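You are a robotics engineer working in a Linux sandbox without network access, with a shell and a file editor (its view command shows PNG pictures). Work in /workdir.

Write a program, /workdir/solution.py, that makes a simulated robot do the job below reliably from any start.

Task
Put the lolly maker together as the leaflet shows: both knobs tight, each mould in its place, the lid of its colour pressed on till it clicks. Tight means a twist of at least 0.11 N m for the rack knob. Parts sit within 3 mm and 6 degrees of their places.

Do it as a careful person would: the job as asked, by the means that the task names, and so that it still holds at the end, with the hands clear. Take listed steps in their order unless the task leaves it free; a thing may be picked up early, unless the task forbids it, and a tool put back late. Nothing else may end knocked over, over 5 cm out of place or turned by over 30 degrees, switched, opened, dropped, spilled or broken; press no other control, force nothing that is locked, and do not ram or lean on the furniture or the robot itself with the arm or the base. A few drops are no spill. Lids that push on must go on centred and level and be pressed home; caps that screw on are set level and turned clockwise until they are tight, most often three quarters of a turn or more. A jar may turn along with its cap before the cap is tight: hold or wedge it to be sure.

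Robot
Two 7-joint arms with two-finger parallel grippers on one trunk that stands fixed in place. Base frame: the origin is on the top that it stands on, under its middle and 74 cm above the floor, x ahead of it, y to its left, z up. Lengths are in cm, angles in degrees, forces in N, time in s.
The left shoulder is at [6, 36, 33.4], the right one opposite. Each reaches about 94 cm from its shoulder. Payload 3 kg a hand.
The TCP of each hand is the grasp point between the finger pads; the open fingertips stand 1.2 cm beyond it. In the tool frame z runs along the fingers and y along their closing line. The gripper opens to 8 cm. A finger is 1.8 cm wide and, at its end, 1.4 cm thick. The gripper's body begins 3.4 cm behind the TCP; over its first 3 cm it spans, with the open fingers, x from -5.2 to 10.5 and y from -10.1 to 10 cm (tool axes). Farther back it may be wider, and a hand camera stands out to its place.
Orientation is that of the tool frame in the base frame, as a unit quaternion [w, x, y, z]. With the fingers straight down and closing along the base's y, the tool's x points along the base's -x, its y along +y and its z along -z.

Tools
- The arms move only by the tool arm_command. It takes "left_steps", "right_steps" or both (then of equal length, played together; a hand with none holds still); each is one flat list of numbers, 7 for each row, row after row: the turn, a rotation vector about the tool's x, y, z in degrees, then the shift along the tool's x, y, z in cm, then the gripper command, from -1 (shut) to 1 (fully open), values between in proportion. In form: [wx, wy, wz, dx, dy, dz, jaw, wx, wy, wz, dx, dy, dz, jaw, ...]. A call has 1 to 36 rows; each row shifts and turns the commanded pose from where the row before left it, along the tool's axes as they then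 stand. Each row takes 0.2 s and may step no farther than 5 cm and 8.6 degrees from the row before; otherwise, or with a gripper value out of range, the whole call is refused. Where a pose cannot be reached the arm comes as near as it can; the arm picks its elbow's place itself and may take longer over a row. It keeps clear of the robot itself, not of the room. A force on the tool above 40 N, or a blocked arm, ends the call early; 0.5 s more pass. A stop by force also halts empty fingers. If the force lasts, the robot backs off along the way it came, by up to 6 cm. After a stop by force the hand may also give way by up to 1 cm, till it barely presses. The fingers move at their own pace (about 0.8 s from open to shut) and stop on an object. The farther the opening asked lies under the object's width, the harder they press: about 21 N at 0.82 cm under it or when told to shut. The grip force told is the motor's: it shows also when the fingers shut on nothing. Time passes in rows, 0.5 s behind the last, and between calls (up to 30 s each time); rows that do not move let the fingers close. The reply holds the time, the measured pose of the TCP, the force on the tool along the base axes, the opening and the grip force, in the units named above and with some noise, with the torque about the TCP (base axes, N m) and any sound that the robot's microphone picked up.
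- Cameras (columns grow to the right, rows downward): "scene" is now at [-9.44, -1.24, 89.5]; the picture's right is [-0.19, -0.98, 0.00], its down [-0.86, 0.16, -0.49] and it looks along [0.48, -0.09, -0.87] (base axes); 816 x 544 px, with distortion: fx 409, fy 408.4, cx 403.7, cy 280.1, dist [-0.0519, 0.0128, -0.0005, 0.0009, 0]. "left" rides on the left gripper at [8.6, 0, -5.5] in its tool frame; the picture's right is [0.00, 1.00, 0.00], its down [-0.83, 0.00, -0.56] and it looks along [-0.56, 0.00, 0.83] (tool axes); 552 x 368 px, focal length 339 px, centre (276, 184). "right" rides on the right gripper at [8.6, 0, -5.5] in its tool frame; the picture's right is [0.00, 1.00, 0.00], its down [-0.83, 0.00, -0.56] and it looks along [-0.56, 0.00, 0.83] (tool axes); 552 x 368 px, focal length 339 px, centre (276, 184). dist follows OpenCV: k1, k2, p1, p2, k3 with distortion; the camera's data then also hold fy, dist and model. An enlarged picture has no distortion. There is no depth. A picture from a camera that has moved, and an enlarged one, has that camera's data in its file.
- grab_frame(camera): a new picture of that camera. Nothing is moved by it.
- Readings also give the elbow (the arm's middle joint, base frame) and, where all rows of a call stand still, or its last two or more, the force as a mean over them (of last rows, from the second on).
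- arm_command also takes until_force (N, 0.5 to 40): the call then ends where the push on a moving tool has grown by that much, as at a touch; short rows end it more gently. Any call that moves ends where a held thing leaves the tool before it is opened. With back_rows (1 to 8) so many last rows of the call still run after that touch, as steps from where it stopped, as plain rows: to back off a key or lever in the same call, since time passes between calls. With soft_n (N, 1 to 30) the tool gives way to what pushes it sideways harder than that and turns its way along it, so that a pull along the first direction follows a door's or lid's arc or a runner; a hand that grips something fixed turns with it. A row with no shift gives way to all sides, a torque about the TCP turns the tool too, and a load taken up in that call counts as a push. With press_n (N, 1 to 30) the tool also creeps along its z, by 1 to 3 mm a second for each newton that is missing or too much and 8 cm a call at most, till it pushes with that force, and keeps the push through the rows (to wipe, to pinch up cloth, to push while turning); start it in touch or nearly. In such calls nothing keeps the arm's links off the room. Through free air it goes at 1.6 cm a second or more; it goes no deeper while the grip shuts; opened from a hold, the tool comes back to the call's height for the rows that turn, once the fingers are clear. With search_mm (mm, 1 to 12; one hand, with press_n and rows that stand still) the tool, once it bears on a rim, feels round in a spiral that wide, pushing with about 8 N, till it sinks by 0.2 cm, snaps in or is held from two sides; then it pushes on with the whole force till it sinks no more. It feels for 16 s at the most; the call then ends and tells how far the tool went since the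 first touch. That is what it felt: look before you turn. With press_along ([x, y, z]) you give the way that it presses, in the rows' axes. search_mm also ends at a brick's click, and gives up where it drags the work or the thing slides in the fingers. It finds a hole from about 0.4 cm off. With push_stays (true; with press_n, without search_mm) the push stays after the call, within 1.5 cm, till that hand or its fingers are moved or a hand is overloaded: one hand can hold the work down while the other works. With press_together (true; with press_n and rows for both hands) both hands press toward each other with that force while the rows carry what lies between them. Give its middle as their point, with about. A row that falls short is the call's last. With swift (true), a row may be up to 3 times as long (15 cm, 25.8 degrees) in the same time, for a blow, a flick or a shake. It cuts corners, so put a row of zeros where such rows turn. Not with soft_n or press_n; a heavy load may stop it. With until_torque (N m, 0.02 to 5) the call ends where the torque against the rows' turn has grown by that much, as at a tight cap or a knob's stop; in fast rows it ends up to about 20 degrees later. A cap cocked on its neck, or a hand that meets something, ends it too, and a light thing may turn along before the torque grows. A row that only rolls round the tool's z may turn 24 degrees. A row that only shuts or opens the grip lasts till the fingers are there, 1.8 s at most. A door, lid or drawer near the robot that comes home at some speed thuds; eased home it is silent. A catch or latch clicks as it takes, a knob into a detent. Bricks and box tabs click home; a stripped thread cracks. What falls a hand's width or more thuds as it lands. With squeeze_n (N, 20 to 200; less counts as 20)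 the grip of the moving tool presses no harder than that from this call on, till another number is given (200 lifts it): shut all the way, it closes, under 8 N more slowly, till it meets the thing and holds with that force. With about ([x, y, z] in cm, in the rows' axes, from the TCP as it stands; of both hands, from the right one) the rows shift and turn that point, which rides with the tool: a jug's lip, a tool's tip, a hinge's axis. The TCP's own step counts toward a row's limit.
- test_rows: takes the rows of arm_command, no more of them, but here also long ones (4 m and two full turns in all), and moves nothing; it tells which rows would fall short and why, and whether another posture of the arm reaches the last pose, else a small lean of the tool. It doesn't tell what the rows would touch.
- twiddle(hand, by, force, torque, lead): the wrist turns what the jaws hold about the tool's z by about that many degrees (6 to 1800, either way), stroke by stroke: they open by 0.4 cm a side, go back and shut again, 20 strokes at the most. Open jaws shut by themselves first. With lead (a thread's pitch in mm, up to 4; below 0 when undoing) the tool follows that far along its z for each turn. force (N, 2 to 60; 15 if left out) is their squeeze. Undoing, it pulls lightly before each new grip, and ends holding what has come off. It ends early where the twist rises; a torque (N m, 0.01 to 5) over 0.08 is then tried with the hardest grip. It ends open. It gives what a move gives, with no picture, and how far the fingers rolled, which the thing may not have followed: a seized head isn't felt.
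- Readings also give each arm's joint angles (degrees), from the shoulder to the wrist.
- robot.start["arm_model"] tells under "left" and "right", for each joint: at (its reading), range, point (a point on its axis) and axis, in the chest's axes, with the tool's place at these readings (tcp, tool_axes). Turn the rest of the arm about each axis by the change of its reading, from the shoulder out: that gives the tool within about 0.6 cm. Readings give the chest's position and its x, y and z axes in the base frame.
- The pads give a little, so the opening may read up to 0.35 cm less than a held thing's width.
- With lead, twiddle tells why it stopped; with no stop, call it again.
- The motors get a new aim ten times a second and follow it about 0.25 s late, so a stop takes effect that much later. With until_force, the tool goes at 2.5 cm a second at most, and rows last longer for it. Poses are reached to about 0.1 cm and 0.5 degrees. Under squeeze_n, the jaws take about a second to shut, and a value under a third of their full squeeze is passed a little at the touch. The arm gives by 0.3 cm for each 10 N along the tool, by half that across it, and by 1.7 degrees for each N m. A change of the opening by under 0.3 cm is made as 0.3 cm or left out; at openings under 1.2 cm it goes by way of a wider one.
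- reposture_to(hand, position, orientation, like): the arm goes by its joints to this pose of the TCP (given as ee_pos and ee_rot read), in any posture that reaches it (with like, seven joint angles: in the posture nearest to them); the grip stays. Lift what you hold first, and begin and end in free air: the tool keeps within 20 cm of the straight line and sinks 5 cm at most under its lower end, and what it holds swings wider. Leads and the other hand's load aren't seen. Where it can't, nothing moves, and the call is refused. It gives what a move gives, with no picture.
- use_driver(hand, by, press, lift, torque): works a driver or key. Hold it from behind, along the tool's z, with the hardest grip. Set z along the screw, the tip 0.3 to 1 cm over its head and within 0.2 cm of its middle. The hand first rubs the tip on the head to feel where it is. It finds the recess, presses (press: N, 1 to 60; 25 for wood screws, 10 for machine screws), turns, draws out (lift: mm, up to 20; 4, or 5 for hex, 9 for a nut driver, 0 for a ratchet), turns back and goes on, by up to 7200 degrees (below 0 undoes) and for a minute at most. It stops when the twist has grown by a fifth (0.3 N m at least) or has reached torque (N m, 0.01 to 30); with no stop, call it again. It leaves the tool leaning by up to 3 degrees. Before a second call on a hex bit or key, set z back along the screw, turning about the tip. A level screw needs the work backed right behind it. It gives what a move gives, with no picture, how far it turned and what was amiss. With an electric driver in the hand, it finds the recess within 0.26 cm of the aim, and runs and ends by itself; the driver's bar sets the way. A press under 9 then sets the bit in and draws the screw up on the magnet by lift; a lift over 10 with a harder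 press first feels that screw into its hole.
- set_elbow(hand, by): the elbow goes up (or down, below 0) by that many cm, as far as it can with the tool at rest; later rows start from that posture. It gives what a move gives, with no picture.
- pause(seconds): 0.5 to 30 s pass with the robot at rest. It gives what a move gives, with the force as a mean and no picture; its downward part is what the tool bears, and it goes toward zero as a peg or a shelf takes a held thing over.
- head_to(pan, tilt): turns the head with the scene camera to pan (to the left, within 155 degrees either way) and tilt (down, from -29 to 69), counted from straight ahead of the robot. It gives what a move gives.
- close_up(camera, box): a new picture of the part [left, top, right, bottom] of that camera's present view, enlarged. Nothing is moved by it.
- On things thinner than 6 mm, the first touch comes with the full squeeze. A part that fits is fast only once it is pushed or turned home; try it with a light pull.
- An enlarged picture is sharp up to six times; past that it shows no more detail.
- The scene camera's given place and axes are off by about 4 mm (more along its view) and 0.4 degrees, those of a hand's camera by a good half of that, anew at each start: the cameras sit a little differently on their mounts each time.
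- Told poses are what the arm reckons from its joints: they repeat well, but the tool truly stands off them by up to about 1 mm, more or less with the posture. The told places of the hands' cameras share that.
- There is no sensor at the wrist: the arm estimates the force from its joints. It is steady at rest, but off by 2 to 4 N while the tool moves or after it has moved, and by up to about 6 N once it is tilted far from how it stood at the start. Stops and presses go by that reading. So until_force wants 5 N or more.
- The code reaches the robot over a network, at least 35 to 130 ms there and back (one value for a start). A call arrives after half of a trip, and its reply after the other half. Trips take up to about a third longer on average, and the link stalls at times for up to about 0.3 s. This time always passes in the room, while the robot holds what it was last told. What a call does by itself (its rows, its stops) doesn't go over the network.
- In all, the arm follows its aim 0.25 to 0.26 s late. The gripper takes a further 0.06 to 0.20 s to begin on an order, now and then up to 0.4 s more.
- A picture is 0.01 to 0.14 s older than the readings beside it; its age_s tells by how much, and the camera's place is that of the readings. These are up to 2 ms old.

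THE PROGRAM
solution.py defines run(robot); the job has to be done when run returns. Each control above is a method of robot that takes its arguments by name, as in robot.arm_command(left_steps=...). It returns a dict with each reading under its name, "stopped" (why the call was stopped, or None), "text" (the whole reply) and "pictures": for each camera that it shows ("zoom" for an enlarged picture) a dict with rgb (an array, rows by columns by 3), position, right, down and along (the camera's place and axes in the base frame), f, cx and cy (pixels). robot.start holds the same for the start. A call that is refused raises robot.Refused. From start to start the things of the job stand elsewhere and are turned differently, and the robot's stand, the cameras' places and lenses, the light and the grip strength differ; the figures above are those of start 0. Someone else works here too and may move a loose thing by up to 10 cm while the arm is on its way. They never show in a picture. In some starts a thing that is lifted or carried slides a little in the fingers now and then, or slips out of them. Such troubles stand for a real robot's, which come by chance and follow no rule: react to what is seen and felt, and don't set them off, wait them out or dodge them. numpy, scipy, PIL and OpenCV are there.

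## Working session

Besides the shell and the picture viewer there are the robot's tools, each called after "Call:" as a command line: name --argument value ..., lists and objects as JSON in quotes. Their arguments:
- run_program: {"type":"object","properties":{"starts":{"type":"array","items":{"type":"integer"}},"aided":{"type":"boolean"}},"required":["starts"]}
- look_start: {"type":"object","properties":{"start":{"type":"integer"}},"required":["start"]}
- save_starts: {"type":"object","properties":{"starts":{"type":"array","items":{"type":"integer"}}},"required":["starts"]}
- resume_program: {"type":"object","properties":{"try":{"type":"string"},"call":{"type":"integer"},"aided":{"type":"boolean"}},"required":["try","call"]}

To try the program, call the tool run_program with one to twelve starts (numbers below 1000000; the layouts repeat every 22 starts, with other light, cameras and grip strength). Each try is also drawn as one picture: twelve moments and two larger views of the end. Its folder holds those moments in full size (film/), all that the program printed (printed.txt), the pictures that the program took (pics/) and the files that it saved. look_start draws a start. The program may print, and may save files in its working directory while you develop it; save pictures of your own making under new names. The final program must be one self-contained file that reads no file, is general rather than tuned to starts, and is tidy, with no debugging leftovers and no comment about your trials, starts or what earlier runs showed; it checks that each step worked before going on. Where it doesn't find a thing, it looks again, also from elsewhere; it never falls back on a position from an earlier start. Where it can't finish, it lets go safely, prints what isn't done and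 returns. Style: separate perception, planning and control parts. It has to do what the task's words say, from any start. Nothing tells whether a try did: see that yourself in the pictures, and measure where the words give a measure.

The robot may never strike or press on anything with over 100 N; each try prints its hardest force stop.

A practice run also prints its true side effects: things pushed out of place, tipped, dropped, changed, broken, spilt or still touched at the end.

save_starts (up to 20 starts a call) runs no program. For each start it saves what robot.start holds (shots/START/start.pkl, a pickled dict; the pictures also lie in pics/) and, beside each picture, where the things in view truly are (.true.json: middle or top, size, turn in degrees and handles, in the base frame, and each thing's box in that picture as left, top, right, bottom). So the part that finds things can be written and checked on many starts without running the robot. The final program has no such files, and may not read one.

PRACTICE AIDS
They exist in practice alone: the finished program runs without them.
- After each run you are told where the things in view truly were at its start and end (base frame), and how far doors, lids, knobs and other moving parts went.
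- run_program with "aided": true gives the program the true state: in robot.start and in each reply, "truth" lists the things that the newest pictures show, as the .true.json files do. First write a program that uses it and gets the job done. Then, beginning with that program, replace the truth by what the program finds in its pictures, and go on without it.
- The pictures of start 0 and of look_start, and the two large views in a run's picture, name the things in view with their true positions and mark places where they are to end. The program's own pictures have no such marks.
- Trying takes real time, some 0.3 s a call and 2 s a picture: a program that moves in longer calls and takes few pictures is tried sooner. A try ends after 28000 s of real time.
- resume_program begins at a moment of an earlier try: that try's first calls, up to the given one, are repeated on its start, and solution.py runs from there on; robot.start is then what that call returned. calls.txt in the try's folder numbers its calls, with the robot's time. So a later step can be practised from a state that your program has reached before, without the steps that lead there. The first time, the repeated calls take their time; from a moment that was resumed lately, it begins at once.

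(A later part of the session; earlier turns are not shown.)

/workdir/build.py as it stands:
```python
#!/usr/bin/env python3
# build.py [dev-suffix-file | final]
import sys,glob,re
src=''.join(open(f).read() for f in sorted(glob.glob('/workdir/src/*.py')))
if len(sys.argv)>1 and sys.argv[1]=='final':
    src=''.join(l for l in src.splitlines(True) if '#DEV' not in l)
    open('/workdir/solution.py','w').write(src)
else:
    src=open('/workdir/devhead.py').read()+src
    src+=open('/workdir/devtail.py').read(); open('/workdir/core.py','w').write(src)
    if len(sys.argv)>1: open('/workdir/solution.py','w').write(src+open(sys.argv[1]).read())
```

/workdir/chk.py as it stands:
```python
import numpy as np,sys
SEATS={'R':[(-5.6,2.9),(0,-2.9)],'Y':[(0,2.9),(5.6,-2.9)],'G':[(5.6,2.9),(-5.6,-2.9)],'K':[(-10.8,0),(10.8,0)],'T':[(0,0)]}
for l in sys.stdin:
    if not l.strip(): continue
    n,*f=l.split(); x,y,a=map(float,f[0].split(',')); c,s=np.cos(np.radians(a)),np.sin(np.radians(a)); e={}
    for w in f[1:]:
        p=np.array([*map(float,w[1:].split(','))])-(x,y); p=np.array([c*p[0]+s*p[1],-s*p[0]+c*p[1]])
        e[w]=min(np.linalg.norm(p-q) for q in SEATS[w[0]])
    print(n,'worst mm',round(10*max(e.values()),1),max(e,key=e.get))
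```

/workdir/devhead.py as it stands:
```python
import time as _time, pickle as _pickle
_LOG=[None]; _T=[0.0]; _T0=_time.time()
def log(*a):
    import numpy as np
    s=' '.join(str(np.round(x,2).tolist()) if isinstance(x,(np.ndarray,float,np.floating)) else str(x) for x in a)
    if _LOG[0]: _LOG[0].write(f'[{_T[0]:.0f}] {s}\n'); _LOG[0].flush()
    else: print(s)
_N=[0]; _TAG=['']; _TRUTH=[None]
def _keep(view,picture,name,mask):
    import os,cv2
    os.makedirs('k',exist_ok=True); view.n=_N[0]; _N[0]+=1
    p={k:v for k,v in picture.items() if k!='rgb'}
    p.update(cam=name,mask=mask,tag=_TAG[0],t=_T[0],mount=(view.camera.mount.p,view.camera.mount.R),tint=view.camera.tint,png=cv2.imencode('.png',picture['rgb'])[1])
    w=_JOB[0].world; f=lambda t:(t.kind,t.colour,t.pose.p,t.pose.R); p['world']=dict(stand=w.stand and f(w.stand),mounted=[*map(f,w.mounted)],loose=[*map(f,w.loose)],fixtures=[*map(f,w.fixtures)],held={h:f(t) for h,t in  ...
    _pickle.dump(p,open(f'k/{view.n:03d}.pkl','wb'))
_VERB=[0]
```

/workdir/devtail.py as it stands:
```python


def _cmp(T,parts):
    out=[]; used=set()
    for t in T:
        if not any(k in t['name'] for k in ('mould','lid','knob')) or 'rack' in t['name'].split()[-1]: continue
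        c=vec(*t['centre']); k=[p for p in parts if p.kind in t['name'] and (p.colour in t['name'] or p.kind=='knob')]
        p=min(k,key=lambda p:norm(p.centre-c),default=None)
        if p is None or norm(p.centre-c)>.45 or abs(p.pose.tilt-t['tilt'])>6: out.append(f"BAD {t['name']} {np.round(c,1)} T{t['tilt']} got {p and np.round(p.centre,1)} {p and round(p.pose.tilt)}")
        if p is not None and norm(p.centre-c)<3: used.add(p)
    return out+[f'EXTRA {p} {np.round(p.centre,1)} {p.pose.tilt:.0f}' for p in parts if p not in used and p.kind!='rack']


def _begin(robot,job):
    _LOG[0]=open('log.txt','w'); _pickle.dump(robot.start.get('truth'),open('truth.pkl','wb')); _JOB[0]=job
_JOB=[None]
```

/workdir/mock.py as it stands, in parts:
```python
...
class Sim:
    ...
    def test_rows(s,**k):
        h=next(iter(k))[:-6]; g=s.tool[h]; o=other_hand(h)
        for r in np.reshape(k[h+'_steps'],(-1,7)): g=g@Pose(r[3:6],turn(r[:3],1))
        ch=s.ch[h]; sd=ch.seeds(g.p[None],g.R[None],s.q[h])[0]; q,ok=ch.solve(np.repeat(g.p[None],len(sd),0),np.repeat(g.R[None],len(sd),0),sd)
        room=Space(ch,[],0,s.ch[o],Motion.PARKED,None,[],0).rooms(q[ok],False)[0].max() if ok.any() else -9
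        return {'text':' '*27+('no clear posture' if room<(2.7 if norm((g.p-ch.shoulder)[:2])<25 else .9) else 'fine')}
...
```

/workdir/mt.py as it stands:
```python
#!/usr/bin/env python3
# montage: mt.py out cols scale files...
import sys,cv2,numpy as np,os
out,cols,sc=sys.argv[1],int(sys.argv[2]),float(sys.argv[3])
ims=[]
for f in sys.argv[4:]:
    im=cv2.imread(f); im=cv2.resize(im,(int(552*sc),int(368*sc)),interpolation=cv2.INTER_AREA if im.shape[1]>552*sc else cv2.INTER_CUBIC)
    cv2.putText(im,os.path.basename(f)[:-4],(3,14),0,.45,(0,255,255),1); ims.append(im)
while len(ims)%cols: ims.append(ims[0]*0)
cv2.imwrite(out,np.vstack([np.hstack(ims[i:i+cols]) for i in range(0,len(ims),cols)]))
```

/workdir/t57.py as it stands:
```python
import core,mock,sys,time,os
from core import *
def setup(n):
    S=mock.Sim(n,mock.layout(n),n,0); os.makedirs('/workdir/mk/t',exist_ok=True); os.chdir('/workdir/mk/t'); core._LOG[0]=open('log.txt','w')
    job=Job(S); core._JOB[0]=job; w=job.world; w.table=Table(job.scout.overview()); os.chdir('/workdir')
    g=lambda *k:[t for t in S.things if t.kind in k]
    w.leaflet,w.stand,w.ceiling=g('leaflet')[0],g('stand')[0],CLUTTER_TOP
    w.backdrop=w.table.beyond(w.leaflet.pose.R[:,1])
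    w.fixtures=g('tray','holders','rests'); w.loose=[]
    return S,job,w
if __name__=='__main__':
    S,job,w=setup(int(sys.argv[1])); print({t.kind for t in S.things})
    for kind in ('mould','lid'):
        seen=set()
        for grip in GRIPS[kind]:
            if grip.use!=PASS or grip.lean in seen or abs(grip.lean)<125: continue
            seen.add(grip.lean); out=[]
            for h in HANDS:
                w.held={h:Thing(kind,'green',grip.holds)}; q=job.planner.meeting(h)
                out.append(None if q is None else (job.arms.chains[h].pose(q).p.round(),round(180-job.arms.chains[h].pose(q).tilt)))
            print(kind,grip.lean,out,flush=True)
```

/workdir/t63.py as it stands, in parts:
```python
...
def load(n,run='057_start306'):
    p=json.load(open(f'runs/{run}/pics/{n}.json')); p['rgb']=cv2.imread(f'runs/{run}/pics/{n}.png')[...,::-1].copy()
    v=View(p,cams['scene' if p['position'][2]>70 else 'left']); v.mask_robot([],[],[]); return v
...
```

```bash
cd /workdir && grep -n "Space(" mock.py | cut -c1-140; sed -i 's/Space(ch,\[\],0,/Space(ch,[],None,0,/g' mock.py; (OMP_NUM_THREADS=1 timeout 400 python -u t70.py new 12 17 7 8 9 11 20 3 5 14 > /tmp/n.txt 2>&1 & OMP_NUM_THREADS=1 timeout 400 python -u t70.py new 0 1 2 4 6 10 13 15 16 18 19 21 > /tmp/n2.txt 2>&1; wait); cut -c1-120 /tmp/n.txt /tmp/n2.txt
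```

```text
180:        room=Space(ch,[],0,s.ch[o],Motion.PARKED,None,[],0).rooms(q[ok],False)[0].max() if ok.any() else -9
12 w lid l meet [53  7 16] taker room 19 cost 4.3 len 42 under14 10 top 18 margin 27  3s
12 n lid r meet [52  3 16] taker room 26 cost 2.8 len 22 under14 11 top 18 margin 43  3s
17 mould r meet [52  4 16] taker room 25 cost 2.2 len 29 under14 9 top 16 margin 19  3s
17 w lid l meet [53  7 17] taker room 18 cost 5.6 len 37 under14 12 top 20 margin 34  3s
7 mould r meet [52  4 16] taker room 25 cost 2.2 len 39 under14 13 top 17 margin 14  1s
7 d lid l meet [54  8 15] taker room 19 cost 4.1 len 28 under14 0 top 16 margin 53  1s
8 w lid r meet [52 -7 16] taker room 19 cost 2.8 len 25 under14 14 top 16 margin 40  3s
8 n lid l meet [53  7 17] taker room 18 cost 5.9 len 12 under14 0 top 17 margin 50  2s
9 w lid l meet [53  7 16] taker room 19 cost 4.3 len 29 under14 8 top 21 margin 53  2s
9 n lid l meet [53  7 16] taker room 19 cost 4.3 len 48 under14 0 top 21 margin 52  2s
11 w lid l meet [53  7 16] taker room 19 cost 4.3 len 20 under14 3 top 16 margin 53  2s
11 n lid l meet [53  7 16] taker room 19 cost 4.3 len 40 under14 7 top 21 margin 12  2s
20 n lid l meet [53  7 16] taker room 19 cost 4.2 len 42 under14 2 top 17 margin 25  1s
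3 d lid l meet [54  8 16] taker room 19 cost 4.3 len 23 under14 0 top 15 margin 53  2s
3 w lid l meet [53  7 17] taker room 19 cost 4.3 len 17 under14 0 top 18 margin 52  2s
3 n lid l meet [53  7 16] taker room 19 cost 4.3 len 36 under14 0 top 18 margin 50  2s
5 w lid r meet [52 -7 16] taker room 19 cost 2.8 len 31 under14 18 top 18 margin 39  2s
5 n lid l meet [53  7 16] taker room 19 cost 4.3 len 45 under14 0 top 17 margin 47  2s
0 w lid r meet [53  3 16] taker room 28 cost 3.8 len 23 under14 10 top 16 margin 41  2s
0 n lid l meet [54  8 16] taker room 19 cost 4.3 len 40 under14 0 top 17 margin 43  2s
1 w lid l meet [53  7 16] taker room 19 cost 4.3 len 31 under14 0 top 16 margin 44  2s
1 n lid l meet [53  7 16] taker room 19 cost 4.3 len 45 under14 6 top 17 margin 27  2s
2 w lid l meet [53  7 16] taker room 19 cost 4.3 len 25 under14 0 top 16 margin 42  2s
2 n lid l meet [53  7 16] taker room 19 cost 4.1 len 35 under14 0 top 15 margin 42  1s
4 d lid l meet [53  7 16] taker room 19 cost 4.3 len 21 under14 0 top 16 margin 52  2s
4 w lid l meet [53  7 16] taker room 19 cost 4.2 len 34 under14 5 top 15 margin 30  1s
6 w lid l meet [53  7 16] taker room 19 cost 4.2 len 36 under14 12 top 16 margin 29  1s
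6 n lid l meet [53  7 16] taker room 19 cost 4.3 len 35 under14 0 top 17 margin 46  2s
10 w lid l meet [53  7 16] taker room 19 cost 4.3 len 36 under14 0 top 15 margin 57  2s
10 n lid l meet [53  7 17] taker room 18 cost 5.8 len 29 under14 0 top 16 margin 46  2s
13 mould l meet [53  6 16] taker room 19 cost 3.4 len 34 under14 8 top 17 margin 49  1s
13 w lid l meet [53  7 16] taker room 19 cost 4.3 len 33 under14 7 top 17 margin 27  2s
15 w lid l meet [53  6 16] taker room 19 cost 4.3 len 28 under14 0 top 18 margin 26  1s
15 n lid l meet [54  8 21] taker room 19 cost 4.1 len 39 under14 1 top 20 margin 58  1s
16 w lid l meet [53  7 16] taker room 19 cost 4.1 len 31 under14 0 top 16 margin 43  1s
16 n lid l meet [53  7 15] taker room 19 cost 4.0 len 36 under14 13 top 16 margin 38  1s
18 mould r meet [53 -7 17] taker room 21 cost 3.5 len 49 under14 20 top 17 margin 4  2s
18 d lid l meet [53  7 16] taker room 19 cost 4.3 len 29 under14 0 top 21 margin 53  2s
18 w lid l meet [53  6 17] taker room 19 cost 4.4 len 22 under14 0 top 16 margin 27  1s
19 d lid l meet [53  7 16] taker room 19 cost 4.3 len 24 under14 0 top 16 margin 53  2s
19 w lid l meet [54  8 15] taker room 19 cost 4.1 len 24 under14 0 top 16 margin 38  1s
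19 n lid l meet [53  7 16] taker room 19 cost 4.3 len 22 under14 7 top 16 margin 48  2s
21 n lid l meet [53  7 16] taker room 19 cost 4.3 len 33 under14 0 top 16 margin 46  2s
```

```bash
cd /workdir && ./build.py final && cp solution.py final_v7.py; awk 'length>120' solution.py | wc -l; grep -c "DEV\|_TAG" solution.py; (for n in 12 7; do OMP_NUM_THREADS=1 timeout 280 python -u m3.py $n; done > /tmp/a17.txt 2>&1 & for n in 18 17; do OMP_NUM_THREADS=1 timeout 280 python -u m3.py $n; done > /tmp/a8.txt 2>&1; wait); cat /tmp/a17.txt /tmp/a8.txt; cat m3.py
```

```text
0
0
The lolly maker is put together.
12 sim 1062 real 213 clicked 6 knobs [2000, 2000] ['log.txt']
The lolly maker is put together.
7 sim 1136 real 216 clicked 6 knobs [2000, 2000] ['log.txt']
The lolly maker is put together.
18 sim 1208 real 220 clicked 6 knobs [2000, 2000] ['log.txt']
The lolly maker is put together.
17 sim 1105 real 214 clicked 6 knobs [2000, 2000] ['log.txt']
# runs the FINAL solution.py on the mock
import sys,os,time,traceback,importlib.util,core,mock
spec=importlib.util.spec_from_file_location('sol','/workdir/solution.py'); sol=importlib.util.module_from_spec(spec); sys.modules['sol']=sol; spec.loader.exec_module(sol)
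for n in map(int,sys.argv[1:]):
    S=mock.Sim(n%22,mock.layout(n%22),n,0.0); d=f'/workdir/mk/f{n}'; os.system(f'rm -rf {d}; mkdir -p {d}'); os.chdir(d); t0=time.time(); S.moves=0
    core._LOG[0]=open('log.txt','w')
    try: sol.run(S)
    except Exception: print(traceback.format_exc()[-900:])
    print(n,'sim',round(S.t),'real',round(time.time()-t0),'clicked',len(S.clicked),'knobs',list(S.spin.values()),os.listdir('.'),flush=True); os.chdir('/workdir')
```

```bash
cd /workdir && grep -c "SIM " mk/f{12,7,18,17}/log.txt; grep -h "SIM " mk/f{12,7,18,17}/log.txt | cut -c1-140 | head; cmp solution.py final_v7.py && echo same
```

```text
mk/f12/log.txt:0
mk/f7/log.txt:1
mk/f18/log.txt:0
mk/f17/log.txt:0
[0] SIM collision red mould tray -0.15 [29.51, -39.59, 6.35]
same
```

Call:
run_program --starts '[299,300,301,302,304,305,320]'

```text
start 299: the program ran to its end; ended at 1581 s after 1202 calls; force stops 1, the hardest at 59 N; side effects: none; picture: runs/061_start299/film.png
truly, at the start (base frame, cm): lolly stand middle [48.8, 1.4, 3.0], turned 59.0 degrees; mould rack middle [21.4, -15.6, 2.2], turned 48.0 degrees; red lolly mould middle [27.0, -25.3, 4.1], turned 44.0 degrees; yellow lolly mould middle [40.6, -15.6, 4.1], turned -130.0 degrees; green lolly mould middle [52.7, -16.7, 3.3], turned -69.0 degrees; green lolly mould middle [44.7, -24.1, 1.5], turned 63.0 degrees; red lolly mould middle [37.2, -35.3, 3.3], turned 121.0 degrees; yellow lolly mould middle [32.5, -17.4, 4.1], turned 48.0 degrees; rack knob middle [76.5, 36.7, 1.6], turned -95.0 degrees; rack knob middle [64.8, -5.5, 0.8], turned 22.0 degrees; red lolly lid middle [74.7, 18.8, 2.5], turned 39.0 degrees; yellow lolly lid middle [80.0, 18.4, 3.1], turned 158.0 degrees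; green lolly lid middle [72.7, 29.9, 3.1], turned -147.0 degrees; green lolly lid middle [63.4, 15.3, 5.4], turned 160.0 degrees; red lolly lid middle [66.0, 28.9, 5.5], turned 41.0 degrees; yellow lolly lid middle [78.1, 26.4, 5.5], turned 78.0 degrees
truly, at the end (base frame, cm): lolly stand middle [47.0, 1.8, 3.0], turned 66.0 degrees; mould rack middle [47.1, 1.8, 4.4], turned 66.0 degrees; red lolly mould middle [42.1, -2.0, 4.1], turned 51.0 degrees; yellow lolly mould middle [44.4, 3.0, 4.1], turned -118.0 degrees; green lolly mould middle [46.8, 8.1, 4.1], turned -25.0 degrees; green lolly mould middle [47.4, -4.5, 4.1], turned -104.0 degrees; red lolly mould middle [49.7, 0.7, 4.1], turned -77.0 degrees; yellow lolly mould middle [52.0, 5.7, 4.1], turned 109.0 degrees; rack knob middle [51.4, 11.7, 5.5], turned 125.0 degrees; rack knob middle [42.7, -8.1, 5.5], turned -56.0 degrees; red lolly lid middle [49.7, 0.7, 6.7], turned 171.0 degrees; yellow lolly lid middle [52.0, 5.7, 6.7], turned -27.0 degrees; green lolly lid middle [47.4, -4.5, 6.7], turned -133.0 degrees; green lolly lid middle [46.8, 8.1, 6.7], turned 145.0 degrees; red lolly lid middle [42.1, -2.0, 6.7], turned -18.0 degrees; yellow lolly lid middle [44.4, 3.0, 6.7], turned 7.0 degrees
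Trouble with the left knob: the stand is not where it was.
Trouble with the yellow mould at the front right: the right hand has missed the yellow mould.
The lolly maker is put together.

start 300: the program ran to its end; ended at 1680 s after 1201 calls; force stops 1, the hardest at 73 N; side effects: none; picture: runs/061_start300/film.png
truly, at the start (base frame, cm): lolly stand middle [46.5, 5.8, 3.0], turned 33.0 degrees; mould rack middle [22.4, -15.5, 2.2], turned 45.0 degrees; red lolly mould middle [26.6, -28.2, 4.1], turned -48.0 degrees; yellow lolly mould middle [49.7, -10.4, 3.3], turned -156.0 degrees; green lolly mould middle [19.5, -38.8, 1.5], turned 133.0 degrees; green lolly mould middle [42.0, -29.8, 1.5], turned 41.0 degrees; red lolly mould middle [38.6, -32.7, 1.5], turned 71.0 degrees; yellow lolly mould middle [41.7, -17.4, 4.1], turned -104.0 degrees; rack knob middle [66.0, 12.7, 1.6], turned 77.0 degrees; rack knob middle [80.6, 24.2, 1.6], turned 85.0 degrees; red lolly lid middle [74.0, 21.9, 5.4], turned 52.0 degrees; yellow lolly lid middle [78.9, 41.3, 1.8], turned -14.0 degrees; green lolly lid middle [71.4, 33.2, 5.5], turned 45.0 degrees; green lolly lid middle [63.2, 50.0, 2.3], turned 38.0 degrees; red lolly lid middle [66.1, 27.9, 5.5], turned 45.0 degrees; yellow lolly lid middle [76.7, 27.9, 5.5], turned 45.0 degrees
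truly, at the end (base frame, cm): lolly stand middle [46.5, 5.2, 3.0], turned 31.0 degrees; mould rack middle [46.5, 5.2, 4.4], turned 32.0 degrees; red lolly mould middle [40.2, 4.8, 4.1], turned -24.0 degrees; yellow lolly mould middle [45.0, 7.6, 4.1], turned -137.0 degrees; green lolly mould middle [43.3, -0.3, 4.1], turned 175.0 degrees; green lolly mould middle [49.9, 10.6, 4.1], turned 17.0 degrees; red lolly mould middle [48.0, 2.6, 4.1], turned 166.0 degrees; yellow lolly mould middle [52.9, 5.7, 4.1], turned -174.0 degrees; rack knob middle [37.3, -0.4, 5.5], turned 11.0 degrees; rack knob middle [55.7, 10.8, 5.5], turned 31.0 degrees; red lolly lid middle [48.0, 2.6, 6.7], turned 0.0 degrees; yellow lolly lid middle [52.9, 5.7, 6.7], turned -109.0 degrees; green lolly lid middle [49.9, 10.6, 6.7], turned 18.0 degrees; green lolly lid middle [43.3, -0.3, 6.7], turned 61.0 degrees; red lolly lid middle [40.2, 4.8, 6.7], turned -3.0 degrees; yellow lolly lid middle [45.0, 7.6, 6.7], turned 2.0 degrees
Trouble with the left knob: the knob is not down and tight.
Trouble with the green lid at the front left: the green lid slipped out of the left hand.
The lolly maker is put together.

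start 301: the program ran to its end; ended at 1322 s after 1018 calls; force stops 0; side effects: none; picture: runs/061_start301/film.png
truly, at the start (base frame, cm): lolly stand middle [46.3, 8.3, 3.0], turned 51.0 degrees; mould rack middle [18.7, -13.8, 2.2], turned 45.0 degrees; red lolly mould middle [26.3, -20.1, 4.1], turned -77.0 degrees; yellow lolly mould middle [46.5, -13.4, 3.3], turned 64.0 degrees; green lolly mould middle [11.9, -5.9, 3.3], turned -161.0 degrees; green lolly mould middle [35.9, -14.9, 4.1], turned -62.0 degrees; red lolly mould middle [33.1, -29.0, 3.3], turned 133.0 degrees; yellow lolly mould middle [39.0, -20.6, 4.1], turned 9.0 degrees; rack knob middle [60.0, 39.7, 0.8], turned 36.0 degrees; rack knob middle [71.9, 15.5, 1.6], turned 13.0 degrees; red lolly lid middle [68.8, 25.9, 5.5], turned 46.0 degrees; yellow lolly lid middle [54.6, 32.2, 2.3], turned 81.0 degrees; green lolly lid middle [68.7, 36.5, 5.5], turned 46.0 degrees; green lolly lid middle [80.0, 38.2, 2.3], turned 32.0 degrees; red lolly lid middle [63.5, 31.1, 5.5], turned 46.0 degrees; yellow lolly lid middle [74.1, 31.3, 5.5], turned 46.0 degrees
truly, at the end (base frame, cm): lolly stand middle [46.2, 8.1, 3.0], turned 48.0 degrees; mould rack middle [46.3, 8.2, 4.4], turned 48.0 degrees; red lolly mould middle [40.4, 6.0, 4.1], turned -60.0 degrees; yellow lolly mould middle [44.1, 10.0, 4.1], turned 98.0 degrees; green lolly mould middle [44.7, 2.1, 4.1], turned -120.0 degrees; green lolly mould middle [47.9, 14.3, 4.1], turned -54.0 degrees; red lolly mould middle [48.4, 6.3, 4.1], turned -179.0 degrees; yellow lolly mould middle [52.1, 10.4, 4.1], turned 138.0 degrees; rack knob middle [53.5, 16.1, 5.5], turned -43.0 degrees; rack knob middle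 [39.0, 0.1, 5.5], turned -167.0 degrees; red lolly lid middle [40.4, 6.0, 6.7], turned -30.0 degrees; yellow lolly lid middle [52.1, 10.4, 6.7], turned -112.0 degrees; green lolly lid middle [47.9, 14.3, 6.7], turned 15.0 degrees; green lolly lid middle [44.7, 2.1, 6.7], turned -101.0 degrees; red lolly lid middle [48.4, 6.3, 6.7], turned -12.0 degrees; yellow lolly lid middle [44.1, 10.0, 6.7], turned 11.0 degrees
The lolly maker is put together.

start 302: the program ran to its end; ended at 1456 s after 1100 calls; force stops 0; side effects: none; picture: runs/061_start302/film.png
truly, at the start (base frame, cm): lolly stand middle [44.0, 7.7, 3.0], turned 51.0 degrees; mould rack middle [20.3, -15.4, 2.2], turned 35.0 degrees; red lolly mould middle [24.8, -23.9, 4.1], turned 35.0 degrees; yellow lolly mould middle [60.7, -4.9, 3.3], turned -135.0 degrees; green lolly mould middle [39.9, -31.1, 3.3], turned 133.0 degrees; green lolly mould middle [51.2, -7.2, 3.3], turned -82.0 degrees; red lolly mould middle [19.9, -33.5, 4.1], turned 105.0 degrees; yellow lolly mould middle [49.8, -17.0, 3.3], turned -115.0 degrees; rack knob middle [84.8, 15.3, 0.8], turned -172.0 degrees; rack knob middle [54.1, 28.1, 0.8], turned 111.0 degrees; red lolly lid middle [71.4, 22.6, 5.5], turned 45.0 degrees; yellow lolly lid middle [61.6, 37.1, 2.3], turned 143.0 degrees; green lolly lid middle [71.4, 33.2, 5.5], turned 45.0 degrees; green lolly lid middle [82.8, 10.0, 2.3], turned -11.0 degrees; red lolly lid middle [66.1, 27.9, 5.5], turned 45.0 degrees; yellow lolly lid middle [76.7, 27.9, 5.5], turned 45.0 degrees
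truly, at the end (base frame, cm): lolly stand middle [43.8, 7.6, 3.0], turned 49.0 degrees; mould rack middle [43.9, 7.6, 4.4], turned 49.0 degrees; red lolly mould middle [38.0, 5.3, 4.1], turned 34.0 degrees; yellow lolly mould middle [41.7, 9.5, 4.1], turned -112.0 degrees; green lolly mould middle [42.4, 1.5, 4.1], turned 49.0 degrees; green lolly mould middle [45.4, 13.7, 4.1], turned -69.0 degrees; red lolly mould middle [46.1, 5.7, 4.1], turned 85.0 degrees; yellow lolly mould middle [49.8, 9.9, 4.1], turned -65.0 degrees; rack knob middle [50.9, 15.7, 5.5], turned 53.0 degrees; rack knob middle [36.7, -0.5, 5.5], turned -54.0 degrees; red lolly lid middle [38.0, 5.3, 6.7], turned -75.0 degrees; yellow lolly lid middle [49.8, 9.9, 6.7], turned -131.0 degrees; green lolly lid middle [45.4, 13.7, 6.7], turned -13.0 degrees; green lolly lid middle [42.4, 1.5, 6.7], turned -105.0 degrees; red lolly lid middle [46.1, 5.7, 6.7], turned -10.0 degrees; yellow lolly lid middle [41.7, 9.5, 6.7], turned -9.0 degrees
Trouble with the rack: the rack slipped out of the left hand.
Trouble with the green lid at the back right: the green lid slipped out of the left hand.
The lolly maker is put together.

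start 304: the program ran to its end; ended at 1436 s after 1085 calls; force stops 0; side effects: none; picture: runs/061_start304/film.png
truly, at the start (base frame, cm): lolly stand middle [41.6, 6.1, 3.0], turned 44.0 degrees; mould rack middle [20.2, -15.0, 2.2], turned 47.0 degrees; red lolly mould middle [26.4, -22.4, 4.1], turned 47.0 degrees; yellow lolly mould middle [37.5, -20.0, 4.1], turned -176.0 degrees; green lolly mould middle [30.6, -39.1, 1.5], turned 49.0 degrees; green lolly mould middle [33.6, -24.1, 4.1], turned 47.0 degrees; red lolly mould middle [48.8, -20.6, 3.3], turned 34.0 degrees; yellow lolly mould middle [47.9, -10.9, 3.3], turned 154.0 degrees; rack knob middle [87.5, 17.2, 0.8], turned -108.0 degrees; rack knob middle [82.1, 13.8, 1.1], turned -109.0 degrees; red lolly lid middle [72.5, 16.6, 3.1], turned 66.0 degrees; yellow lolly lid middle [51.4, 27.0, 1.8], turned 126.0 degrees; green lolly lid middle [71.4, 33.2, 5.5], turned 45.0 degrees; green lolly lid middle [57.1, 31.2, 1.8], turned 163.0 degrees; red lolly lid middle [66.1, 27.9, 5.5], turned 45.0 degrees; yellow lolly lid middle [76.7, 27.9, 5.5], turned 45.0 degrees
truly, at the end (base frame, cm): lolly stand middle [42.1, 6.3, 3.0], turned 42.0 degrees; mould rack middle [42.0, 6.3, 4.4], turned 43.0 degrees; red lolly mould middle [44.1, 4.2, 4.1], turned 86.0 degrees; yellow lolly mould middle [48.2, 7.9, 4.1], turned -132.0 degrees; green lolly mould middle [39.9, 0.4, 4.1], turned -72.0 degrees; green lolly mould middle [44.2, 12.1, 4.1], turned 47.0 degrees; red lolly mould middle [35.9, 4.6, 4.1], turned 104.0 degrees; yellow lolly mould middle [40.0, 8.3, 4.1], turned -102.0 degrees; rack knob middle [34.1, -1.0, 5.5], turned 23.0 degrees; rack knob middle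 [50.0, 13.6, 5.5], turned 25.0 degrees; red lolly lid middle [44.1, 4.2, 6.7], turned -116.0 degrees; yellow lolly lid middle [48.2, 7.9, 6.7], turned -20.0 degrees; green lolly lid middle [44.2, 12.1, 6.7], turned 13.0 degrees; green lolly lid middle [39.9, 0.4, 6.7], turned -167.0 degrees; red lolly lid middle [35.9, 4.6, 6.7], turned -50.0 degrees; yellow lolly lid middle [40.0, 8.3, 6.7], turned -7.0 degrees
The lolly maker is put together.

start 305: the program ran to its end; ended at 1416 s after 1080 calls; force stops 0; side effects: none; picture: runs/061_start305/film.png
truly, at the start (base frame, cm): lolly stand middle [49.2, 3.2, 3.0], turned 42.0 degrees; mould rack middle [22.3, -17.3, 2.2], turned 45.0 degrees; red lolly mould middle [28.1, -24.9, 4.1], turned 45.0 degrees; yellow lolly mould middle [18.7, -7.8, 3.3], turned 14.0 degrees; green lolly mould middle [50.4, -21.4, 3.3], turned -124.0 degrees; green lolly mould middle [41.0, -28.1, 3.3], turned -63.0 degrees; red lolly mould middle [26.3, -35.4, 4.1], turned 137.0 degrees; yellow lolly mould middle [49.9, -12.9, 3.3], turned -88.0 degrees; rack knob middle [65.2, 36.4, 0.9], turned -34.0 degrees; rack knob middle [83.0, 23.4, 1.6], turned -174.0 degrees; red lolly lid middle [72.5, 16.9, 3.1], turned -149.0 degrees; yellow lolly lid middle [56.6, 28.1, 2.3], turned -128.0 degrees; green lolly lid middle [71.2, 32.7, 5.5], turned 46.0 degrees; green lolly lid middle [72.5, 7.7, 3.1], turned -160.0 degrees; red lolly lid middle [65.9, 27.3, 5.5], turned 46.0 degrees; yellow lolly lid middle [76.6, 27.5, 5.5], turned 46.0 degrees
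truly, at the end (base frame, cm): lolly stand middle [49.8, 3.5, 3.0], turned 40.0 degrees; mould rack middle [49.8, 3.5, 4.4], turned 41.0 degrees; red lolly mould middle [43.6, 1.9, 4.1], turned 44.0 degrees; yellow lolly mould middle [56.0, 5.0, 4.1], turned -170.0 degrees; green lolly mould middle [47.4, -2.3, 4.1], turned 168.0 degrees; green lolly mould middle [52.1, 9.4, 4.1], turned 12.0 degrees; red lolly mould middle [51.6, 1.4, 4.1], turned 88.0 degrees; yellow lolly mould middle [47.9, 5.6, 4.1], turned -74.0 degrees; rack knob middle [58.0, 10.5, 5.5], turned 159.0 degrees; rack knob middle [41.6, -3.5, 5.5], turned 173.0 degrees; red lolly lid middle [51.6, 1.4, 6.7], turned -19.0 degrees; yellow lolly lid middle [56.0, 5.0, 6.7], turned -22.0 degrees; green lolly lid middle [52.1, 9.4, 6.7], turned 7.0 degrees; green lolly lid middle [47.4, -2.3, 6.7], turned -119.0 degrees; red lolly lid middle [43.6, 1.9, 6.7], turned -29.0 degrees; yellow lolly lid middle [47.9, 5.6, 6.7], turned -5.0 degrees
Trouble with the green mould at the back right: the right hand has missed the green mould.
The lolly maker is put together.

start 320: the program ran to its end; ended at 1390 s after 1052 calls; force stops 0; side effects: none; picture: runs/061_start320/film.png
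truly, at the start (base frame, cm): lolly stand middle [48.2, 4.9, 3.0], turned 45.0 degrees; mould rack middle [18.9, -16.2, 2.2], turned 47.0 degrees; red lolly mould middle [28.4, -21.3, 4.1], turned 121.0 degrees; yellow lolly mould middle [52.4, -8.7, 3.3], turned 28.0 degrees; green lolly mould middle [24.1, -38.8, 4.1], turned -34.0 degrees; green lolly mould middle [35.5, -25.0, 4.1], turned 144.0 degrees; red lolly mould middle [22.7, -29.7, 4.1], turned -113.0 degrees; yellow lolly mould middle [50.1, -16.2, 3.3], turned -108.0 degrees; rack knob middle [85.6, 24.7, 1.6], turned 29.0 degrees; rack knob middle [73.5, 10.3, 1.6], turned 163.0 degrees; red lolly lid middle [71.9, 22.0, 5.5], turned 41.0 degrees; yellow lolly lid middle [87.1, 18.4, 3.1], turned 92.0 degrees; green lolly lid middle [72.6, 32.6, 5.5], turned 41.0 degrees; green lolly lid middle [66.1, -5.1, 2.3], turned 20.0 degrees; red lolly lid middle [67.0, 27.6, 5.5], turned 41.0 degrees; yellow lolly lid middle [77.6, 27.0, 5.5], turned 41.0 degrees
truly, at the end (base frame, cm): lolly stand middle [48.2, 4.9, 3.0], turned 43.0 degrees; mould rack middle [48.2, 4.9, 4.4], turned 43.0 degrees; red lolly mould middle [42.2, 3.1, 4.1], turned 143.0 degrees; yellow lolly mould middle [46.3, 7.0, 4.1], turned 25.0 degrees; green lolly mould middle [46.2, -0.9, 4.1], turned -64.0 degrees; green lolly mould middle [50.2, 10.9, 4.1], turned -169.0 degrees; red lolly mould middle [50.2, 2.8, 4.1], turned -145.0 degrees; yellow lolly mould middle [54.3, 6.7, 4.1], turned -69.0 degrees; rack knob middle [56.1, 12.3, 5.5], turned 133.0 degrees; rack knob middle [40.3, -2.5, 5.5], turned -179.0 degrees; red lolly lid middle [50.2, 2.8, 6.7], turned -14.0 degrees; yellow lolly lid middle [54.3, 6.7,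 6.7], turned -120.0 degrees; green lolly lid middle [50.2, 10.9, 6.7], turned -17.0 degrees; green lolly lid middle [46.2, -0.9, 6.7], turned 152.0 degrees; red lolly lid middle [42.2, 3.1, 6.7], turned -4.0 degrees; yellow lolly lid middle [46.3, 7.0, 6.7], turned -3.0 degrees
Trouble with the green lid at the back right: the green lid slipped out of the left hand.
The lolly maker is put together.
```

```bash
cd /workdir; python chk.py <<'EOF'
299 47.0,1.8,66 T47.1,1.8 R42.1,-2.0 Y44.4,3.0 G46.8,8.1 G47.4,-4.5 R49.7,0.7 Y52.0,5.7 K51.4,11.7 K42.7,-8.1
300 46.5,5.2,31 T46.5,5.2 R40.2,4.8 Y45.0,7.6 G43.3,-0.3 G49.9,10.6 R48.0,2.6 Y52.9,5.7 K37.3,-0.4 K55.7,10.8
301 46.2,8.1,48 T46.3,8.2 R40.4,6.0 Y44.1,10.0 G44.7,2.1 G47.9,14.3 R48.4,6.3 Y52.1,10.4 K53.5,16.1 K39.0,0.1
302 43.8,7.6,49 T43.9,7.6 R38.0,5.3 Y41.7,9.5 G42.4,1.5 G45.4,13.7 R46.1,5.7 Y49.8,9.9 K50.9,15.7 K36.7,-0.5
304 42.1,6.3,42 T42.0,6.3 R44.1,4.2 Y48.2,7.9 G39.9,0.4 G44.2,12.1 R35.9,4.6 Y40.0,8.3 K34.1,-1.0 K50.0,13.6
305 49.8,3.5,40 T49.8,3.5 R43.6,1.9 Y56.0,5.0 G47.4,-2.3 G52.1,9.4 R51.6,1.4 Y47.9,5.6 K58.0,10.5 K41.6,-3.5
320 48.2,4.9,43 T48.2,4.9 R42.2,3.1 Y46.3,7.0 G46.2,-0.9 G50.2,10.9 R50.2,2.8 Y54.3,6.7 K56.1,12.3 K40.3,-2.5
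EOF
for n in 299 300; do echo == $n; grep -v "reposture_to$\|arm_command$\|grab_frame$\|close_up$" runs/061_start$n/calls.txt | head -8; ls runs/061_start$n runs/061_start$n/film | tr '\n' ' '; done
cat > pl.py <<'EOF'
# pl.py RUN t0 t1: pictures of a final-build run with their calls
import glob,re,json,sys,os
os.chdir(sys.argv[1]); calls=[l.split() for l in open('calls.txt')]
grabs=[(int(c[0]),float(c[1]),c[3]) for c in calls if c[3] in('grab_frame','close_up')]
pics=sorted(glob.glob('pics/*.png'),key=lambda f:int(re.findall(r'\d+',f)[0]))[3:]
for g,p in zip(grabs,pics):
    if float(sys.argv[2])<g[1]<float(sys.argv[3]):
        j=json.load(open(p[:-4]+'.json')); print(g[0],g[1],p[5:],[round(v,1) for v in j['position']])
EOF
python pl.py runs/061_start300 250 640; echo; python pl.py runs/061_start299 250 620
```

```text
299 worst mm 1.7 G46.8,8.1
300 worst mm 1.7 G43.3,-0.3
301 worst mm 1.6 R40.4,6.0
302 worst mm 1.4 Y49.8,9.9
304 worst mm 2.2 Y40.0,8.3
305 worst mm 2.3 R43.6,1.9
320 worst mm 1.8 G46.2,-0.9
== 299
runs/061_start299: calls.txt film film.png pics printed.txt solution.py  runs/061_start299/film: 00_0s.png 01_44s.png 02_102s.png 03_163s.png 04_266s.png 05_401s.png 06_611s.png 07_753s.png 08_930s.png 09_1097s.png 10_1401s.png 11_1581s.png == 300
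705 909.1 s test_rows
706 909.4 s test_rows
740 966.0 s test_rows
741 966.3 s test_rows
788 1033.9 s test_rows
789 1034.2 s test_rows
runs/061_start300: calls.txt film film.png pics printed.txt solution.py  runs/061_start300/film: 00_0s.png 01_44s.png 02_101s.png 03_163s.png 04_278s.png 05_427s.png 06_641s.png 07_789s.png 08_953s.png 09_1148s.png 10_1457s.png 11_1680s.png 160 250.5 189_left.png [28.1, -17.6, 19.1]
165 255.5 194_left.png [51.7, 2.7, 19.7]
166 255.8 195_zoom.png [-9.2, -0.5, 89.6]
169 260.4 198_left.png [51.8, 2.6, 13.0]
170 260.6 199_zoom.png [-9.2, -0.5, 89.6]
174 268.3 204_left.png [51.7, 2.6, 19.7]
179 278.6 210_zoom.png [62.5, 18.5, 21.2]
185 289.2 216_left.png [62.5, 18.5, 21.2]
190 295.6 222_left.png [32.7, 4.8, 22.0]
193 299.9 225_left.png [32.7, 4.8, 15.6]
201 310.7 234_left.png [32.7, 4.7, 22.1]
205 317.0 238_left.png [62.5, 16.2, 19.1]
212 326.6 245_right.png [37.8, -8.9, 19.1]
378 496.3 419_right.png [34.6, -8.6, 19.1]
386 507.4 428_left.png [43.3, -10.6, 26.2]
389 511.8 431_left.png [43.3, 10.1, 26.2]
393 517.4 435_scene.png [-9.3, -0.5, 89.6]
394 517.6 436_zoom.png [-9.2, -0.5, 89.6]
398 526.6 440_left.png [62.5, 15.9, 19.1]
407 539.8 449_right.png [37.7, -9.2, 19.2]
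434 570.2 477_right.png [31.9, -7.2, 19.2]
442 584.3 486_zoom.png [72.9, 28.1, 19.1]
447 593.2 491_left.png [72.9, 28.1, 19.1]
452 598.8 496_left.png [49.9, 17.3, 19.8]
456 604.1 500_left.png [49.7, 17.4, 13.5]
460 611.0 505_left.png [49.7, 17.4, 19.8]
466 620.5 511_right.png [30.1, -5.1, 19.1]
475 634.6 520_left.png [55.1, 19.7, 19.0]

180 255.7 210_right.png [50.0, -6.6, 19.2]
184 260.6 214_right.png [38.2, -14.8, 19.8]
188 265.6 219_right.png [38.1, -14.8, 13.4]
199 295.1 231_right.png [37.8, -15.2, 19.4]
202 298.8 234_right.png [49.2, -18.1, 25.4]
205 303.2 237_right.png [31.3, -7.8, 25.5]
208 307.1 241_scene.png [-9.4, -1.0, 89.5]
209 307.2 242_zoom.png [-9.4, -1.0, 89.5]
213 317.7 246_left.png [54.1, 20.1, 19.1]
220 328.4 254_right.png [40.0, -16.1, 19.2]
410 506.3 452_right.png [51.6, -9.2, 19.2]
418 520.7 461_zoom.png [83.1, 42.3, 19.1]
424 530.2 467_left.png [83.1, 42.4, 19.1]
429 535.0 472_left.png [59.6, 12.1, 19.7]
432 539.1 475_left.png [59.7, 12.2, 13.4]
440 549.2 484_left.png [59.6, 12.2, 19.7]
446 560.2 490_right.png [39.6, -16.1, 19.2]
454 572.0 498_left.png [45.7, 18.5, 19.1]
```

```bash
cd /workdir && for r in "300 213 378" "299 186 200"; do set -- $r; echo == $1; awk -v a=$2 -v b=$3 '$1>=a-1 && $1<=b {if (p) printf "%s:%.1f%s ", $1, $2-p, ($4=="arm_command"?"":substr($4,1,1)); p=$2} END{print ""}' runs/061_start$1/calls.txt; done; cd runs; python ../mt.py /tmp/m.png 3 0.75 061_start300/pics/{234_left,245_right,419_right}.png 061_start299/pics/{219_right,231_right,242_zoom}.png
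```

```text
== 300
213:1.2 214:2.6 215:1.1 216:1.0 217:1.8 218:1.1 219:1.1 220:1.0 221:1.2 222:1.0 223:1.1 224:0.9 225:0.9 226:0.8 227:1.6 228:0.8 229:1.0 230:0.8 231:0.8 232:0.9 233:0.8 234:0.8 235:0.8 236:1.3 237:2.7 238:1.0 239:1.2 240:0.9 241:0.8 242:0.8 243:0.8 244:0.9 245:0.8 246:0.9 247:0.8 248:0.9 249:0.8 250:0.8 251:0.8 252:0.9 253:1.0 254:2.6 255:1.2 256:0.9 257:0.8 258:0.8 259:0.8 260:0.9 261:0.8 262:0.8 263:0.9 264:0.8 265:0.9 266:0.8 267:0.9 268:1.0 269:2.6 270:1.2 271:0.9 272:0.8 273:0.9 274:0.9 275:0.9 276:0.9 277:0.8 278:0.9 279:0.8 280:0.8 281:0.9 282:0.8 283:0.9 284:1.1 285:2.6 286:1.2 287:0.9 288:0.8 289:0.9 290:0.9 291:0.8 292:0.9 293:1.0 294:0.9 295:0.8 296:1.0 297:0.8 298:0.8 299:1.1 300:2.6 301:1.2 302:0.9 303:0.8 304:0.8 305:0.9 306:0.9 307:1.0 308:0.8 309:0.8 310:0.9 311:0.8 312:0.9 313:0.8 314:0.8 315:1.1 316:2.6 317:1.1 318:0.8 319:0.8 320:0.9 321:0.8 322:0.8 323:1.0 324:0.9 325:0.9 326:0.9 327:0.8 328:0.9 329:0.8 330:1.0 331:2.9 332:1.0 333:1.1 334:0.8 335:0.8 336:0.8 337:0.9 338:0.8 339:0.8 340:0.8 341:0.9 342:0.8 343:0.8 344:0.9 345:0.8 346:0.9 347:1.0 348:2.6 349:1.0 350:1.1 351:0.8 352:0.9 353:0.8 354:0.8 355:0.9 356:0.8 357:0.8 358:0.9 359:0.8 360:0.9 361:0.9 362:0.8 363:1.2 364:2.7 365:1.0 366:1.1 367:0.9 368:0.8 369:1.1 370:0.8 371:0.8 372:0.9 373:0.8 374:0.8 375:0.8 376:1.3 377:2.4 378:0.1g 
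== 299
186:3.1 187:1.0 188:0.0g 189:1.1 190:0.9 191:1.0 192:1.0 193:2.0 194:1.1 195:1.7 196:16.8 197:1.3 198:2.6 199:0.0g 200:2.7r 
```

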